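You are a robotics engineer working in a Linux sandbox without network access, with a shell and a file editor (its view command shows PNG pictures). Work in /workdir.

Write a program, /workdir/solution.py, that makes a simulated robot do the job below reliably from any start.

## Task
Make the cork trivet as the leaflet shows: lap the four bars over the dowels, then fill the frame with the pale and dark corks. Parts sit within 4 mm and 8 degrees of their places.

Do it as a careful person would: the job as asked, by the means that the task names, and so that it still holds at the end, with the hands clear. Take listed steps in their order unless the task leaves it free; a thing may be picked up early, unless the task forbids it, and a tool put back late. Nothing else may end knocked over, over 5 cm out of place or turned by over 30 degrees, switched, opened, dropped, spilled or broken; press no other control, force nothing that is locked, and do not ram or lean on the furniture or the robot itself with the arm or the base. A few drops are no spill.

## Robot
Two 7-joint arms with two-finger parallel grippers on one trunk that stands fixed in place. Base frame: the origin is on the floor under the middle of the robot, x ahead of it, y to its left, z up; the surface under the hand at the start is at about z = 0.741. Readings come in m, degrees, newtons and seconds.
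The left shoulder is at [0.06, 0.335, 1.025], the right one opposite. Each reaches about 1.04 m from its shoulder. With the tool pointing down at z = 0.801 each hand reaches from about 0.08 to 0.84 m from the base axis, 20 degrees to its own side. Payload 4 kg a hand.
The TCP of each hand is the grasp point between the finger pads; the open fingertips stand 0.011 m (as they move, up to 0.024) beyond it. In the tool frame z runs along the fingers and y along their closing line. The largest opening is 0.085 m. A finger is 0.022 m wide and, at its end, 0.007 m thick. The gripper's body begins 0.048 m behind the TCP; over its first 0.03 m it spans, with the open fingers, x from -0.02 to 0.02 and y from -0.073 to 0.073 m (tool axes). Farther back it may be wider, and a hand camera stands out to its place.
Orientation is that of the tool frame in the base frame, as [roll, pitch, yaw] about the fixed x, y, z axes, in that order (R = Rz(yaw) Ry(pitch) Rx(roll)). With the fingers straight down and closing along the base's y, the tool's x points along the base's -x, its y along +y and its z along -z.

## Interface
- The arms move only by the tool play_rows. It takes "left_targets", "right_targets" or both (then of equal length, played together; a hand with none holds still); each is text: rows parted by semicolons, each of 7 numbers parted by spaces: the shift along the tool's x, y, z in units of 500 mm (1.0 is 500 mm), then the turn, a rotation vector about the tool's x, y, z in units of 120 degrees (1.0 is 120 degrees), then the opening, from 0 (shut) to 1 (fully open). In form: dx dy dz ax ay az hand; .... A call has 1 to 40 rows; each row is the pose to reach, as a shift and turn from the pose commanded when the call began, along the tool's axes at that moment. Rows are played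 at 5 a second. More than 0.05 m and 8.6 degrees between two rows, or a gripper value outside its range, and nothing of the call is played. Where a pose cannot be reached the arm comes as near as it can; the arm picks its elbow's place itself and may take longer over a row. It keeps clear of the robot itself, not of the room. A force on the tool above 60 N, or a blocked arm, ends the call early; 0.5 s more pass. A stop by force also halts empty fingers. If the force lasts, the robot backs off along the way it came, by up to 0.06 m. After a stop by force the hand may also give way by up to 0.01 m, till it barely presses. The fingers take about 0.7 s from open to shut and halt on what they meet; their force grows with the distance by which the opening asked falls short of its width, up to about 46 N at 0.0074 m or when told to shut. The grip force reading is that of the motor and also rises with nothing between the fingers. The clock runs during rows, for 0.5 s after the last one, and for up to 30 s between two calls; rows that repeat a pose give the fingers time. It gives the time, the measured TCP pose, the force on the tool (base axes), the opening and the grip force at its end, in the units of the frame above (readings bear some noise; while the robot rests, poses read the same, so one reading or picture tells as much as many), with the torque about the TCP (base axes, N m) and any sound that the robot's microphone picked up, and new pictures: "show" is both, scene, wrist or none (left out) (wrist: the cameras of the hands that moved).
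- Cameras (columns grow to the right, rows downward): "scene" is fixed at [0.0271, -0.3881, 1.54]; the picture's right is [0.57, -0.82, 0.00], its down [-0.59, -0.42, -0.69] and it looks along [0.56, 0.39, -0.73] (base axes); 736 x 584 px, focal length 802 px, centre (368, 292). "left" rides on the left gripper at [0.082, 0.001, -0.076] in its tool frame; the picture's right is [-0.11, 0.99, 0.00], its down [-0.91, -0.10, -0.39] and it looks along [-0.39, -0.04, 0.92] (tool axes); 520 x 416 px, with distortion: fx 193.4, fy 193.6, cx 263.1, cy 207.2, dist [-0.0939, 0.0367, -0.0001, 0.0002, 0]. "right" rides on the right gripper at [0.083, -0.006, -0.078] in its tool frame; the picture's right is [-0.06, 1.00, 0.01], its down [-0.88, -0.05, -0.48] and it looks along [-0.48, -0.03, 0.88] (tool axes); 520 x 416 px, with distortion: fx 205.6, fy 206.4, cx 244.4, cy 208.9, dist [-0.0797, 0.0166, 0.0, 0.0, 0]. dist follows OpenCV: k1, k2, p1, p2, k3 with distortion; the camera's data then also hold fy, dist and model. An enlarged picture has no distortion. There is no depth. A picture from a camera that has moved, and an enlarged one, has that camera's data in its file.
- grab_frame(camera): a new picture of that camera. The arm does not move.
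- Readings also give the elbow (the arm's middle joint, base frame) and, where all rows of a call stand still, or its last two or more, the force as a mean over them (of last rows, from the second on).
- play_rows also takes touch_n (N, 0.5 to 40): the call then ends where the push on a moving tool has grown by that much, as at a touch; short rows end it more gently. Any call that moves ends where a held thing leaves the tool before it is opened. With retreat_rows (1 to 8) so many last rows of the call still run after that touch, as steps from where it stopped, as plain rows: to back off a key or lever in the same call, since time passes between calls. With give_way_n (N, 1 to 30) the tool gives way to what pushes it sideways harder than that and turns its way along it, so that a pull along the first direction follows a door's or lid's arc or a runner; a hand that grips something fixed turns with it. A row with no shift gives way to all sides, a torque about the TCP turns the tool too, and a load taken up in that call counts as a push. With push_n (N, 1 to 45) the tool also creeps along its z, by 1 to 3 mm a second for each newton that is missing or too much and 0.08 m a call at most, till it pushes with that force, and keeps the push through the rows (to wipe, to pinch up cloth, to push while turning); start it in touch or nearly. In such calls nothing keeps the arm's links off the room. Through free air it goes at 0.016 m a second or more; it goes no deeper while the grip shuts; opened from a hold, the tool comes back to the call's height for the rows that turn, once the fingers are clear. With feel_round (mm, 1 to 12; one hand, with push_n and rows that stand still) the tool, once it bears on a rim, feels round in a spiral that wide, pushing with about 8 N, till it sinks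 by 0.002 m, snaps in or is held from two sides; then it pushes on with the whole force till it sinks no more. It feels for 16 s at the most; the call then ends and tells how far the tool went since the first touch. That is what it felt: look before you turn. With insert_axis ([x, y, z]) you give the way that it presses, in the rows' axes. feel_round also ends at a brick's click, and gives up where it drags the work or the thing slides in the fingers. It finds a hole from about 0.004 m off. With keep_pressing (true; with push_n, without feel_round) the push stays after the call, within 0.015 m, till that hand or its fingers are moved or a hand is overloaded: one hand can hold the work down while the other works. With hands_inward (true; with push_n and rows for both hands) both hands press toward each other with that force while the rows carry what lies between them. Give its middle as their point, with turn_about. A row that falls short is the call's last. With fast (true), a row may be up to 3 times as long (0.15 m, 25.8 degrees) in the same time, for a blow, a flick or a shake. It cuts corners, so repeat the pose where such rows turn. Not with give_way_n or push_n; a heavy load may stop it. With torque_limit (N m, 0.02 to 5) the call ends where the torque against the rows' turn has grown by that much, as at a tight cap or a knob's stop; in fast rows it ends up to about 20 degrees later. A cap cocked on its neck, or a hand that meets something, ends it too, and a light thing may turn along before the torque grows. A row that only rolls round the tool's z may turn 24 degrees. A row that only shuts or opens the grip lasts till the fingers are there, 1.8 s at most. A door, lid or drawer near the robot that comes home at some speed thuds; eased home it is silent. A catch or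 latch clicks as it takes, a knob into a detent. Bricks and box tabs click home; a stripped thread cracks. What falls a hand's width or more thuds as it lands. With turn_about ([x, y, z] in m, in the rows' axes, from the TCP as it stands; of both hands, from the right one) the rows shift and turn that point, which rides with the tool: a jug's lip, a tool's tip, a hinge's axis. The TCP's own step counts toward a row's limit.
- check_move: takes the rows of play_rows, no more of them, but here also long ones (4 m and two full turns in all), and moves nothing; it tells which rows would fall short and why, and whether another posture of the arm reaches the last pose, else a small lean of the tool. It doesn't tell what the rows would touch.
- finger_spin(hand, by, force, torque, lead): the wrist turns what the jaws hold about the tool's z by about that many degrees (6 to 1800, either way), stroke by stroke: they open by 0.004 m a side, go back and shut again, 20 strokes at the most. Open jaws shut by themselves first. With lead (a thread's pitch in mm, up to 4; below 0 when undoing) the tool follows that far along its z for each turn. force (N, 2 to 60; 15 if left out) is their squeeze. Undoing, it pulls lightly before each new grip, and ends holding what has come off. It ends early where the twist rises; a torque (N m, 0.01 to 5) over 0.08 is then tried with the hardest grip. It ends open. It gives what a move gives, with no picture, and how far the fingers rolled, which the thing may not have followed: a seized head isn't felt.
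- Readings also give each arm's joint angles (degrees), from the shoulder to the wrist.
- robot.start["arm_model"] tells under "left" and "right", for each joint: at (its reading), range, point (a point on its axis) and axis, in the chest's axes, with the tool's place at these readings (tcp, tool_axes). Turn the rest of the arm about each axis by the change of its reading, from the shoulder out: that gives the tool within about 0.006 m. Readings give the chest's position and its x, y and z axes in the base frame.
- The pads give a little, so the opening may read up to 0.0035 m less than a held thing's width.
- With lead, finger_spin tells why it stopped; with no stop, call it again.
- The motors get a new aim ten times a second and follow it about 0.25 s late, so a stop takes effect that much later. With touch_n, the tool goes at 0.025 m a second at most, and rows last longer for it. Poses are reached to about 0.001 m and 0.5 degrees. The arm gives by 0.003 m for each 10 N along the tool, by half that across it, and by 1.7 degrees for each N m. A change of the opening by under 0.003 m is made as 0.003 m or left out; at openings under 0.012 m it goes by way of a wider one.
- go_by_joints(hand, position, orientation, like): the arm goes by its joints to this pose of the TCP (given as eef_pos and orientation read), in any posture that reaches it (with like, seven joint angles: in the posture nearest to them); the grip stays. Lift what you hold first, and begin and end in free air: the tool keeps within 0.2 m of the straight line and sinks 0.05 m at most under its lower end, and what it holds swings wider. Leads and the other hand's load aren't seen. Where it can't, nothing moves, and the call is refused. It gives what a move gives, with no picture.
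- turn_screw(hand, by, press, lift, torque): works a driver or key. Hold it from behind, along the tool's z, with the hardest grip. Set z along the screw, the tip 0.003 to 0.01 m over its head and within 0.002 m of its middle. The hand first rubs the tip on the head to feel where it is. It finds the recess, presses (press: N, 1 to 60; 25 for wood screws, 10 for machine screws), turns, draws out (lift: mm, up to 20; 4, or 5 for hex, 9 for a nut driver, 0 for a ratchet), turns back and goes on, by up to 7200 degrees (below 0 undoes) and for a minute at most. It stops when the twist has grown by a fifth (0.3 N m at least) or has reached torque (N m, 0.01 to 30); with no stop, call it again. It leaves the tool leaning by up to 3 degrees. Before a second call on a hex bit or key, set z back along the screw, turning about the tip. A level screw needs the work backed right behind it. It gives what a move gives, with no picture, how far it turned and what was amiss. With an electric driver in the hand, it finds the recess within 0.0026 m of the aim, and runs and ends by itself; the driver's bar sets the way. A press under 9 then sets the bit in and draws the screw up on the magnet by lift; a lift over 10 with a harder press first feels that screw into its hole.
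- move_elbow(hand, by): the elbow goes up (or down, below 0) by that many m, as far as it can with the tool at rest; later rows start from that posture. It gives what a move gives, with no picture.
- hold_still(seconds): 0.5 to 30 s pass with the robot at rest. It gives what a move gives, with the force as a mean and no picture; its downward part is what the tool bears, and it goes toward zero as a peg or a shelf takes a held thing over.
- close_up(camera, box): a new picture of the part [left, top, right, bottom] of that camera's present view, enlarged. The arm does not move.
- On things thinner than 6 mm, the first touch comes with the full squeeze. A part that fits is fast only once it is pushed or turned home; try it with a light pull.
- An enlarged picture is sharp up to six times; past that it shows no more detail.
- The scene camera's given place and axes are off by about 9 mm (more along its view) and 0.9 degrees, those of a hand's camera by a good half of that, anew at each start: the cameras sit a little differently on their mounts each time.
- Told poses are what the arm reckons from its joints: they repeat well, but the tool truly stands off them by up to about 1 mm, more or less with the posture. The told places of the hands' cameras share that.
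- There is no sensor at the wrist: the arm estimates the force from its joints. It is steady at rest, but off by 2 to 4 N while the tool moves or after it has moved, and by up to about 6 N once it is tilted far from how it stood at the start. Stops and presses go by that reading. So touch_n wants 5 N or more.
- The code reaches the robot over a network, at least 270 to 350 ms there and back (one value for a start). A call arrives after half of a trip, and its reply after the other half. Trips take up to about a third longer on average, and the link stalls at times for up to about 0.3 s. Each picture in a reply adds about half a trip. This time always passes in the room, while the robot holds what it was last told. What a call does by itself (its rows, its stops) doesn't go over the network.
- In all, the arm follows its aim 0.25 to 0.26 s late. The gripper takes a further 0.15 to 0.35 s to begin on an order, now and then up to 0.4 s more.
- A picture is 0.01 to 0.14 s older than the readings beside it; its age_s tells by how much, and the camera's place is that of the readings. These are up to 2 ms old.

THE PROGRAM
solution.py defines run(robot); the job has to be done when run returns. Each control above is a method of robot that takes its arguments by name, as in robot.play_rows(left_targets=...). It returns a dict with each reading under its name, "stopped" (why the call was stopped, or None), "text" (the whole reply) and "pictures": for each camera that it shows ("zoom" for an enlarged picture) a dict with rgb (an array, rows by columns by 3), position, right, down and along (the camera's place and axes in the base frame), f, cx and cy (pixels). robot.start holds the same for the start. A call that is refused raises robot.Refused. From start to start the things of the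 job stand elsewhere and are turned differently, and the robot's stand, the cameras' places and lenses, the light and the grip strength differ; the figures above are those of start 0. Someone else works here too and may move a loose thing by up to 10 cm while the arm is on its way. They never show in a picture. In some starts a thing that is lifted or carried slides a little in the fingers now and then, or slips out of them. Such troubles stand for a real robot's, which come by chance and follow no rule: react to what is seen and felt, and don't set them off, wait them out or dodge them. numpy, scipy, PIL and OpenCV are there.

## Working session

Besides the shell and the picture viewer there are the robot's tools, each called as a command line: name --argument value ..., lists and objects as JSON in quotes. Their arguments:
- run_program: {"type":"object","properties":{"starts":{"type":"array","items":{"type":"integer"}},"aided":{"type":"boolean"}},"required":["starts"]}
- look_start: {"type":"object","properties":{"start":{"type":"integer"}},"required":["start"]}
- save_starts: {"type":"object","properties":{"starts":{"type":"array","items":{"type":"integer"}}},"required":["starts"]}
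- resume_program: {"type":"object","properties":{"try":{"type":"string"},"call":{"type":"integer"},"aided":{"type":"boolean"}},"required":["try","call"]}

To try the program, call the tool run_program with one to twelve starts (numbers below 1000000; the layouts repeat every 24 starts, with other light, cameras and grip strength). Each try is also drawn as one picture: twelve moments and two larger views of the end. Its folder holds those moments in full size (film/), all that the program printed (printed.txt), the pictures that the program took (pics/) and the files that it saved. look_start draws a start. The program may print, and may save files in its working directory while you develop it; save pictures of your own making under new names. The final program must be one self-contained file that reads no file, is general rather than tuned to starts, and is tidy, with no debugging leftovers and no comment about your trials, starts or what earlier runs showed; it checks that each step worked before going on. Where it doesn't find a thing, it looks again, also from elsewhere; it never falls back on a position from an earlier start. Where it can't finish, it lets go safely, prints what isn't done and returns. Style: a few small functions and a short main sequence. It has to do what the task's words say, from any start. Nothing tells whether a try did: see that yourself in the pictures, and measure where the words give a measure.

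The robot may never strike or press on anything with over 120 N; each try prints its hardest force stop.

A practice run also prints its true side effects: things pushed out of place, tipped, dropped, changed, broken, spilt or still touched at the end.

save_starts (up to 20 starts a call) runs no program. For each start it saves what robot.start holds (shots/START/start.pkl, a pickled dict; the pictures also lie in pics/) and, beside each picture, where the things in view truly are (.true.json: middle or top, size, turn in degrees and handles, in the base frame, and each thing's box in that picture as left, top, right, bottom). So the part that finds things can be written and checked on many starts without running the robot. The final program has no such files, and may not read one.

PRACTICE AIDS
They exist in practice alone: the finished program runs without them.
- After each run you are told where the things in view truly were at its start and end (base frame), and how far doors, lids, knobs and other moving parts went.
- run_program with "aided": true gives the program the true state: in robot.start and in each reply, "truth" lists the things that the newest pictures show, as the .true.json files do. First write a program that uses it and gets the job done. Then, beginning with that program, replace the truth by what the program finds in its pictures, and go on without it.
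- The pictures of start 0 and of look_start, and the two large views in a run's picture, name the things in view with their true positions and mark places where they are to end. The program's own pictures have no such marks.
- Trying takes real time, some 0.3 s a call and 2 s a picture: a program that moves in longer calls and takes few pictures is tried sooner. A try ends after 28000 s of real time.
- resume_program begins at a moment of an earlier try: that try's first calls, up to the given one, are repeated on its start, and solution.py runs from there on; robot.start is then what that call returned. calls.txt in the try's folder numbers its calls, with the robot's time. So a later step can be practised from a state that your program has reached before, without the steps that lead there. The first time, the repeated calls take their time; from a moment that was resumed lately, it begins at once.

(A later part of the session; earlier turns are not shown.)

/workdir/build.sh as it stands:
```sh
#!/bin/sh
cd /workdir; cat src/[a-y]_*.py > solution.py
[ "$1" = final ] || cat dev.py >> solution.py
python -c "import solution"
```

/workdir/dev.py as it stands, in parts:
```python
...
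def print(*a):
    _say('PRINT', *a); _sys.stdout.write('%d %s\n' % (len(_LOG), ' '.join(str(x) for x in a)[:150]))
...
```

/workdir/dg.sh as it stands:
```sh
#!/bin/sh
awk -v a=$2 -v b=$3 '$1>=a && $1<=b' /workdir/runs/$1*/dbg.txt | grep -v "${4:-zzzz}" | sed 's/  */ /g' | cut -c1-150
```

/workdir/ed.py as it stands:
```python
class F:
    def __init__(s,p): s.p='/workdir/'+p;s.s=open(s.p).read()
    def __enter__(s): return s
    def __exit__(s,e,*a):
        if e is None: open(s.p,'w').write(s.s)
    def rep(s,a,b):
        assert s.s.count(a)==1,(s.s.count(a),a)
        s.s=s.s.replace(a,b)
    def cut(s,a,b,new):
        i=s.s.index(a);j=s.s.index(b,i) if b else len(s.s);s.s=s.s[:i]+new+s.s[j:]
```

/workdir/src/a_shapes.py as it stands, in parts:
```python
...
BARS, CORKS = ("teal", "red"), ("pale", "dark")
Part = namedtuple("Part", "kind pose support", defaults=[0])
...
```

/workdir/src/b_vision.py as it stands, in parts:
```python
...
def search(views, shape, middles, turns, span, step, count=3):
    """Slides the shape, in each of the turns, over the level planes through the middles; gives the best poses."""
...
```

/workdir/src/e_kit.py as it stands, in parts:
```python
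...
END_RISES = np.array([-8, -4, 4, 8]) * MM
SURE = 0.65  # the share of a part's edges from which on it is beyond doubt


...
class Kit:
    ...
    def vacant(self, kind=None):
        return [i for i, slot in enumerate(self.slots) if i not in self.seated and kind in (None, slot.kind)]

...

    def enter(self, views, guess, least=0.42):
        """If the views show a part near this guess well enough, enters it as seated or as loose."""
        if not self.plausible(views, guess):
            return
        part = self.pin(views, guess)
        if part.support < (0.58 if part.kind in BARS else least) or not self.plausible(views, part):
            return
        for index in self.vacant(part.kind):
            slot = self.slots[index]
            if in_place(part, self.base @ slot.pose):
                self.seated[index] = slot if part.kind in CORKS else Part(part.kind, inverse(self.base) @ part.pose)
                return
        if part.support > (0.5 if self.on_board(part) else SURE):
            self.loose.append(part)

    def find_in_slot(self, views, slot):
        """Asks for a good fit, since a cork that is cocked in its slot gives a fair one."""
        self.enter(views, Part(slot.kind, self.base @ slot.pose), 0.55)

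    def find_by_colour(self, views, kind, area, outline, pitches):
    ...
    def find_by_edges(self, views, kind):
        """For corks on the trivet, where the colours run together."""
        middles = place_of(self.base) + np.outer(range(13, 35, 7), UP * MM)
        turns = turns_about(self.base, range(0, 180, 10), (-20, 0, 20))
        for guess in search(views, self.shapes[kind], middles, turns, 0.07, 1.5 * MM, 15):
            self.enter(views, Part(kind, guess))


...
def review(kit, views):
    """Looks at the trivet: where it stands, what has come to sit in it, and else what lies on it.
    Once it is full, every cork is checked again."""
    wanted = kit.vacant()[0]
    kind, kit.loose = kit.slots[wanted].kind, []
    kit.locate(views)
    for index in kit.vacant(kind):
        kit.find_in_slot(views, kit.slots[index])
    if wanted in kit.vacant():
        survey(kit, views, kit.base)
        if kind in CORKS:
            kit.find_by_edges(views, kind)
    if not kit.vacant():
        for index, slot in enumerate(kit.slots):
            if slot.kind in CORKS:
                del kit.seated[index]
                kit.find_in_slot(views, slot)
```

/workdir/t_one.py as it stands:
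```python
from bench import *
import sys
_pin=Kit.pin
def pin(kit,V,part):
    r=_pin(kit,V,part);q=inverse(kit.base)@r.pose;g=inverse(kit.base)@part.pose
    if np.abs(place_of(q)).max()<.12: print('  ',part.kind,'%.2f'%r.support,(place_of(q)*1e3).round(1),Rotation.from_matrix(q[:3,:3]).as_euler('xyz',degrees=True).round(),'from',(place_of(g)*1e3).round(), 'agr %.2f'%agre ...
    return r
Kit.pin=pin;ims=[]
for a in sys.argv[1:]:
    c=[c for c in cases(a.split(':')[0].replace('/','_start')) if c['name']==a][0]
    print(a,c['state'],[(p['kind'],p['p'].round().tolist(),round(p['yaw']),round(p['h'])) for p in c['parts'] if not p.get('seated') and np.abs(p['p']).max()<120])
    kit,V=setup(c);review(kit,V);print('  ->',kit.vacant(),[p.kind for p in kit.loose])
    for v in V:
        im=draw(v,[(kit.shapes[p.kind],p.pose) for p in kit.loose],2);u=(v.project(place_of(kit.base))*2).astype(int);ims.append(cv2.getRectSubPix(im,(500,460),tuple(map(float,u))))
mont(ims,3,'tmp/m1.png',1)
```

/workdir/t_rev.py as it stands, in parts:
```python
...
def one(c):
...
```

```bash
cd /workdir && export OMP_NUM_THREADS=1 && python t_one.py 027/148:410 027/148:453; ./dg.sh 027_start155 336 420 | grep -v "fit <locate" | awk '!/pin/ || $5>0.42'; ./dg.sh 027_start146 368 392 | grep -v "fit <locate" | awk '!/pin/ || $5>0.42'
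```

```text
027/148:410 SSSSSSSSSSSS []
   dark 0.55 [-24.4 -12.8   9.4] [  0.  -1. 180.] from [-24. -12.  10.] agr 0.90
   dark 0.15 [-31.7 -12.7  14. ] [ -0. -26.  -3.] from [-23. -15.  20.] agr 0.46
   dark 0.33 [-18.5  -9.8  -3.6] [31. 87. 26.] from [-23. -10.  13.] agr 0.88
   dark 0.42 [-25.7 -12.9  13.9] [  0. -10.  -2.] from [-23. -14.  13.] agr 0.59
  -> [11] []
027/148:453 SSSSSSSSSSSS []
   dark 0.53 [-25.1 -12.6  10.1] [  0.  -4. 179.] from [-24. -12.  10.] agr 0.94
   dark 0.18 [-25.1 -14.4  16.8] [  1. -18.  -5.] from [-23. -17.  20.] agr 0.41
   dark 0.05 [-22.3 -10.2  19.6] [  0. -19.  -0.] from [-23. -11.  20.] agr 0.08
  -> [11] []
336 DROP slot 9 phase 1 row 10 of 16
338 grip <_dropping> ask 39.7 got 40.4
339 grip <release> ask 40.4 got 40.4
341 PRINT the right arm forced slip
347 pin <enter> dark 0.87 [ 89.4 -132.9 5.1 0.3 -0.3 89.8]
347 pin <enter> dark 0.56 [ 15.6 17.5 20.9 41.2 -6.2 160.5]
347 pin <enter> dark 0.43 [ 82.7 -145.1 17.6 1.4 64.3 -3.1]
347 survey <review> dark dark
347 review <<lambda>> vacant [9, 10, 11] loose ['dark', 'dark'] cpu 234
347 choose <move_part> dark set_aside left cost 7.0 grip 0.4 at [638.4 147.7 767.7 44.2 -2. 171.9] att [-15. 23. 91.] end [ 0. 0. 12.]
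350 best_fit <close_in> 0.66 d[ 0.7 -0.1 0. 0. 0.1 0. ]
351 grip <pick> ask 53.7 got 54.4
352 stopped stopped in row 17 (left hand): the force on the tool changed by as much as was asked; the 
352 lower <pick> short 4.6 err [ 0.7 -0.2 4.6] F [-0.3, 1.5, 1.2]
353 grip <release> ask 54.4 got 54.4
355 PRINT the fingers met something on their way down
361 pin <enter> dark 0.83 [ 90.1 -132.9 4.9 -0.4 0.4 89.8]
361 survey <review> dark
361 review <<lambda>> vacant [9, 10, 11] loose ['dark'] cpu 245
368 pin <enter> dark 0.78 [ 29.4 -222.8 5.3 -0.2 0.2 89.5]
368 pin <enter> dark 0.83 [ 90.4 -132.5 5.1 0.5 -0.5 90. ]
368 survey <choose> dark dark
368 choose <move_part> dark insert right cost 4.1 grip 0.4 at [701.7 -84.9 752. -0.2 0.2 101.5] att [ 0. 0. -12.] end [23. 5. 78.]
370 best_fit <close_in> 0.82 d[ 0. -0.3 0.2 0. -0.1 0.1]
371 grip <pick> ask 59.7 got 60.0
372 lower <pick> short 0.4 err [0.3 0.3 0.4] F [0.5, 1.1, 2.2]
373 grip <pick> ask 39.7 got 47.6
376 best_fit <watch> 0.79 d[ 0.1 0.2 -0.8 0. 0. 0. ]
378 best_fit <watch> 0.80 d[ 0.4 0.4 -0.7 0. 0. 0.1]
379 stopped stopped in row 8 (right hand): the force on the tool changed by as much as was asked; the 
379 lower <insert> short 15.9 err [-0.1 -1.1 15.9] F [-0.6, -0.1, 1.4]
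381 best_fit <watch> 0.78 d[-0.1 -0.3 0.3 0. 0. -0.1]
383 best_fit <watch> 0.71 d[-0.2 -0.1 0. 0. -0.1 0. ]
385 best_fit <watch> 0.78 d[0.1 0. 0.3 0. 0. 0. ]
386 stopped stopped in row 7 (right hand): the force on the tool changed by as much as was asked; the 
386 lower <insert> short 19.6 err [ 0.2 0.2 19.6] F [2.5, -0.4, 0.6]
388 best_fit <watch> 0.78 d[ 0.2 0.7 -0.6 0. 0. 0. ]
391 lower <lay_down> short 0.9 err [0.5 0.6 0.9] F [-1.4, 1.4, 4.4]
392 grip <release> ask 52.6 got 52.4
394 PRINT the dark part won't go into its place
400 pin <enter> dark 0.50 [23.9 13.3 15.1 0.3 4.1 4.2]
400 pin <enter> dark 0.89 [ 88.9 -137.7 5. -0.6 0.6 89.5]
400 pin <enter> dark 0.63 [23.8 15.8 16.4 -0.2 11.3 -8.5]
400 survey <review> dark dark
400 review <<lambda>> vacant [9, 10, 11] loose ['dark', 'dark'] cpu 264
401 choose <move_part> dark set_aside left cost 10.0 grip 4.8 at [646.9 153.1 763.2 -1.4 11.2 3.3] att [-1. 5. 93.] end [ 0. 0. 12.]
403 best_fit <close_in> 0.71 d[ 0.2 -0.3 0.1 0. 0.3 -0.2]
404 grip <pick> ask 59.7 got 60.4
405 lower <pick> short 0.0 err [-0.2 0.1 0. ] F [0.3, 1.7, 2.2]
406 grip <pick> ask 39.7 got 47.6
410 lower <lay_down> short 3.2 err [0.9 0.1 3.2] F [-0.5, 1.3, 5.7]
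411 grip <release> ask 52.6 got 53.2
419 pin <enter> dark 0.74 [-97.2 2. 4.8 -0.2 0.2 90. ]
419 pin <enter> dark 0.84 [ 89.2 -137.8 4.6 -0.5 0.5 89.7]
419 survey <review> dark dark
419 review <<lambda>> vacant [9, 10, 11] loose ['dark', 'dark'] cpu 280
420 choose <move_part> dark insert right cost 4.4 grip 1.4 at [530.9 114.5 751.6 -0.3 0.2 101.9] att [ 0. 0. -12.] end [23. 5. 78.]
368 pin <enter> dark 0.73 [27.8 13.7 11.5 0. -1. -0.9]
368 review <<lambda>> vacant [10, 11] loose [] cpu 220
374 pin <enter> dark 0.80 [ -34.2 -218.9 4.9 -0.8 0.9 88.8]
374 pin <enter> dark 0.86 [ 87.6 -220.9 4.5 -1.1 1.2 88.5]
374 survey <choose> dark dark
374 choose <move_part> dark insert right cost 2.1 grip 0.0 at [ 603.7 -170.8 748.2 -0.9 0.8 91.1] att [-1. 0. -1.] end [ 0. 0. 88.]
376 best_fit <close_in> 0.41 d[6.6 0.5 0. 0. 0. 0.3]
377 grip <pick> ask 60.7 got 61.1
378 stopped stopped in row 16 (right hand): the force on the tool changed by as much as was asked; the
378 lower <pick> short 8.6 err [-0.3 -0.1 8.6] F [-0.4, -0.5, 0.7]
379 grip <release> ask 61.1 got 61.1
381 PRINT the fingers met something on their way down
387 pin <enter> dark 0.77 [ -34.8 -187.2 6.9 -1.6 1.6 87.9]
387 survey <review> dark
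387 review <<lambda>> vacant [10, 11] loose ['dark'] cpu 233
```

View /workdir/tmp/m1.png

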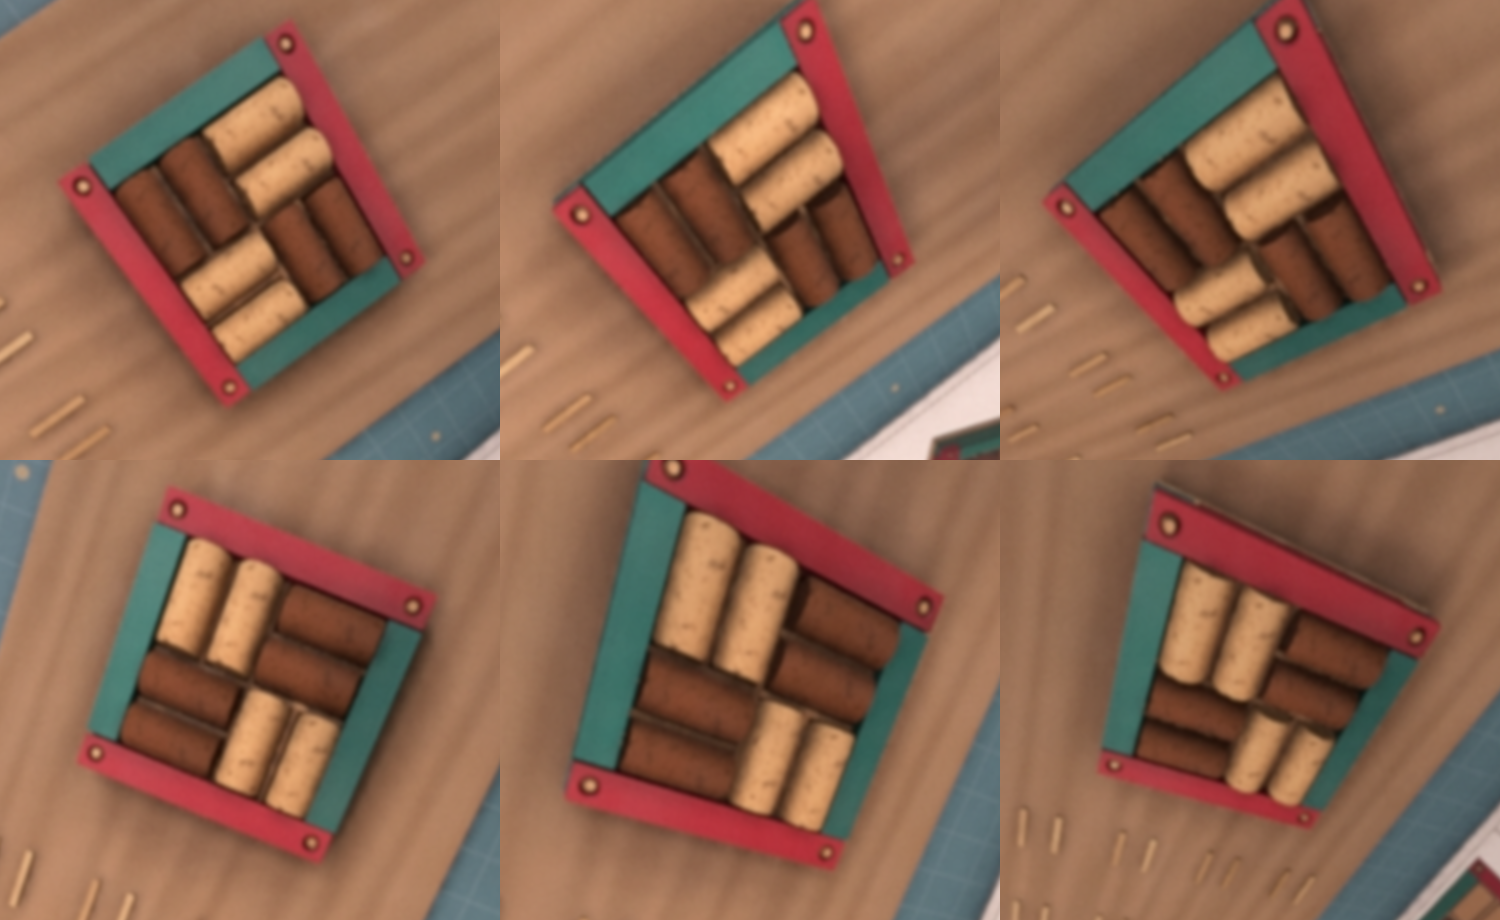

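```bash
cd /workdir && export OMP_NUM_THREADS=1 && python - <<'E'
from ed import F
with F('src/e_kit.py') as f:
    f.rep('''SURE = 0.65  # the share of a part's edges from which on it is beyond doubt
''','''FAIR, GOOD, SURE = 0.42, 0.57, 0.65  # how well a model fits, as the share of its edges that were found
''')
    f.rep('guess, least=0.42):','guess, least=FAIR):')
    f.rep('(0.58 if part.kind in BARS else least)','(GOOD if part.kind in BARS else least)')
    f.rep('''    def find_in_slot(self, views, slot):
        """Asks for a good fit, since a cork that is cocked in its slot gives a fair one."""
        self.enter(views, Part(slot.kind, self.base @ slot.pose), 0.55)
''','''    def find_in_slots(self, views, indices, least):
        for slot in [self.slots[index] for index in indices]:
            self.enter(views, Part(slot.kind, self.base @ slot.pose), least)
''')
    f.rep('''    """Looks at the trivet: where it stands, what has come to sit in it, and else what lies on it.
    Once it is full, every cork is checked again."""''','''    """Looks at the trivet: where it stands, what has come to sit in it, and else what lies on it. A fair fit counts
    as seated only if no cocked cork explains it better. Once the trivet is full, every cork is checked again."""''')
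    f.rep('''    for index in kit.vacant(kind):
        kit.find_in_slot(views, kit.slots[index])
''','''    kit.find_in_slots(views, kit.vacant(kind), GOOD)
''')
    f.rep('''            kit.find_by_edges(views, kind)
''','''            kit.find_by_edges(views, kind)
            kit.find_in_slots(views, kit.vacant(kind), FAIR)
''')
    f.rep('kit.find_in_slot(views, slot)','kit.find_in_slots(views, [index], FAIR)')
E
./build.sh; (time python t_rev.py 027) 2>&1 | tail -40
```

```text
027/123:126 red ghost pale 0.52 [  84. -127.   11.] e6
027/123:222 pale ghost pale 0.51 [  85. -128.   12.] e7 missed pale [ 66. -83.   6.] h29
027/123:271 pale ghost pale 0.52 [  85. -128.   12.] e7
027/155:361 dark missed dark [15. 18. 21.] h50
141 cases; cpu max 26.10402778
teal seated 16 [0.76 0.77 0.86 0.89 0.91]
teal loose 11 [0.61 0.7  0.87 0.9  0.91]
teal ghost 17 [0.3  0.37 0.45 0.55 0.56]
red seated 16 [0.81 0.83 0.89 0.91 0.92]
red loose 19 [0.62 0.66 0.88 0.91 0.92]
red ghost 57 [0.16 0.27 0.45 0.6  0.68]
pale seated 68 [0.61 0.71 0.83 0.91 0.94]
pale loose 45 [0.41 0.59 0.73 0.79 0.8 ]
pale ghost in slot 38 [0.06 0.06 0.1  0.24 0.25]
pale ghost 114 [0.03 0.03 0.18 0.44 0.52]
dark seated 72 [0.42 0.54 0.7  0.82 0.85]
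dark loose 75 [0.5  0.67 0.83 0.9  0.91]
dark ghost in slot 2 [0.16 0.16 0.16 0.16 0.16]
dark ghost 315 [0.02 0.02 0.04 0.45 0.69]

real	5m39.239s
user	11m4.975s
sys	0m5.083s
```

```bash
cd /workdir && python - <<'E'
import glob,re,numpy as np
D={}
for d in sorted(glob.glob('runs/02[0-9]*/dbg.txt')):
    kind=None
    for l in open(d):
        m=re.search(r'choose <move_part> (\w+) (\w+)',l)
        if m: kind=m.group(1)
        m=re.search(r'(\d+) best_fit <(close_in|pick|watch)> ([\d.]+)',l)
        if m: D.setdefault((kind,m.group(2).replace('pick','close_in')),[]).append((float(m.group(3)),d[5:-8],m.group(1)))
for k,v in sorted(D.items()):
    v.sort(); print(k,len(v),' '.join('%.2f(%s:%s)'%(a,b.replace('_start','/'),c) for a,b,c in v if a>0.25)[:330])
E
```

```text
Traceback (most recent call last):
  File "<stdin>", line 10, in <module>
TypeError: '<' not supported between instances of 'NoneType' and 'str'
```

```bash
cd /workdir && cat > t_sup.py <<'E'
import glob,re,numpy as np,sys
D={}
for d in sorted(glob.glob('runs/%s*/dbg.txt'%sys.argv[1])):
    kind='?'
    for l in open(d):
        m=re.search(r'choose <\w+> (\w+) (\w+)',l)
        if m: kind=m.group(1)
        m=re.search(r'(\d+) best_fit <(close_in|pick|watch)> ([\d.]+)',l)
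        if m: D.setdefault((kind,m.group(2).replace('pick','close_in')),[]).append((float(m.group(3)),d[5:-8],m.group(1)))
for k,v in sorted(D.items()):
    v.sort(); print(k,len(v),' '.join('%.2f(%s:%s)'%(a,b.replace('_start','/'),c) for a,b,c in v if a>0.3)[:260])
E
python t_sup.py '02[1-9]'
```

```text
('dark', 'close_in') 169 0.41(027/146:376) 0.65(025/147:310) 0.66(027/155:350) 0.69(024/147:483) 0.69(027/123:388) 0.69(027/154:476) 0.70(026/145:399) 0.70(027/148:343) 0.71(027/155:403) 0.72(024/131:330) 0.72(027/148:369) 0.72(027/152:327) 0.72(027/155:497) 0.73(027/148:296) 0.73(027
('dark', 'watch') 239 0.50(024/130:258) 0.56(021/82:258) 0.61(024/128:284) 0.61(024/130:336) 0.61(027/148:398) 0.62(021/82:284) 0.62(024/128:258) 0.63(024/123:664) 0.64(026/144:298) 0.65(024/127:335) 0.65(024/130:284) 0.65(027/123:495) 0.66(024/121:258) 0.66(026/144:370) 0.67(024/1
('pale', 'close_in') 185 0.36(025/149:227) 0.53(024/127:249) 0.53(024/130:198) 0.55(024/120:146) 0.56(024/128:146) 0.56(024/128:198) 0.56(026/145:202) 0.56(026/145:228) 0.56(027/148:170) 0.56(027/148:221) 0.57(024/127:197) 0.57(024/130:224) 0.57(026/145:176) 0.58(024/127:223) 0.58(024
('pale', 'watch') 238 0.48(024/128:206) 0.50(023/129:108) 0.53(024/128:204) 0.54(021/82:178) 0.54(027/148:176) 0.56(021/100:178) 0.56(022/122:200) 0.56(025/149:155) 0.58(023/129:82) 0.58(025/149:157) 0.59(024/128:154) 0.59(024/130:178) 0.59(026/145:292) 0.59(027/173:213) 0.60(022/1
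('red', 'close_in') 94 0.78(024/151:143) 0.79(024/147:120) 0.80(024/147:183) 0.80(024/147:318) 0.80(025/147:123) 0.81(026/144:111) 0.82(024/147:250) 0.82(026/151:110) 0.83(024/125:93) 0.83(027/123:161) 0.83(027/150:114) 0.84(024/107:91) 0.84(024/123:318) 0.84(024/123:412) 0.84(024/1
('red', 'watch') 327 0.60(024/123:418) 0.62(024/123:130) 0.63(024/123:439) 0.64(024/123:326) 0.64(024/123:391) 0.64(024/123:422) 0.64(024/123:425) 0.65(024/123:128) 0.65(024/123:441) 0.65(024/147:258) 0.65(024/147:326) 0.66(024/123:126) 0.66(024/123:159) 0.66(024/123:328) 0.66(024
('teal', 'close_in') 106 0.73(026/144:38) 0.73(027/173:59) 0.78(027/173:104) 0.79(026/123:111) 0.80(026/153:56) 0.82(026/144:84) 0.84(021/102:64) 0.84(026/123:91) 0.84(027/146:58) 0.85(021/98:64) 0.85(022/126:65) 0.85(024/131:64) 0.85(025/147:67) 0.85(025/149:38) 0.85(025/151:38) 0.85
('teal', 'watch') 219 0.57(026/152:53) 0.58(027/152:52) 0.59(026/152:55) 0.59(026/152:60) 0.59(027/152:54) 0.59(027/152:56) 0.60(026/152:48) 0.60(027/154:48) 0.60(027/154:52) 0.61(026/145:48) 0.61(026/152:62) 0.61(027/152:48) 0.61(027/152:60) 0.61(027/152:64) 0.61(027/152:68) 0.62(
```

```bash
cd /workdir && cp src/*.py old/v6/ && ./build.sh && awk 'length>120' solution.py | wc -l; awk 'length>120' src/*.py | wc -l
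```

```text
4
0
```

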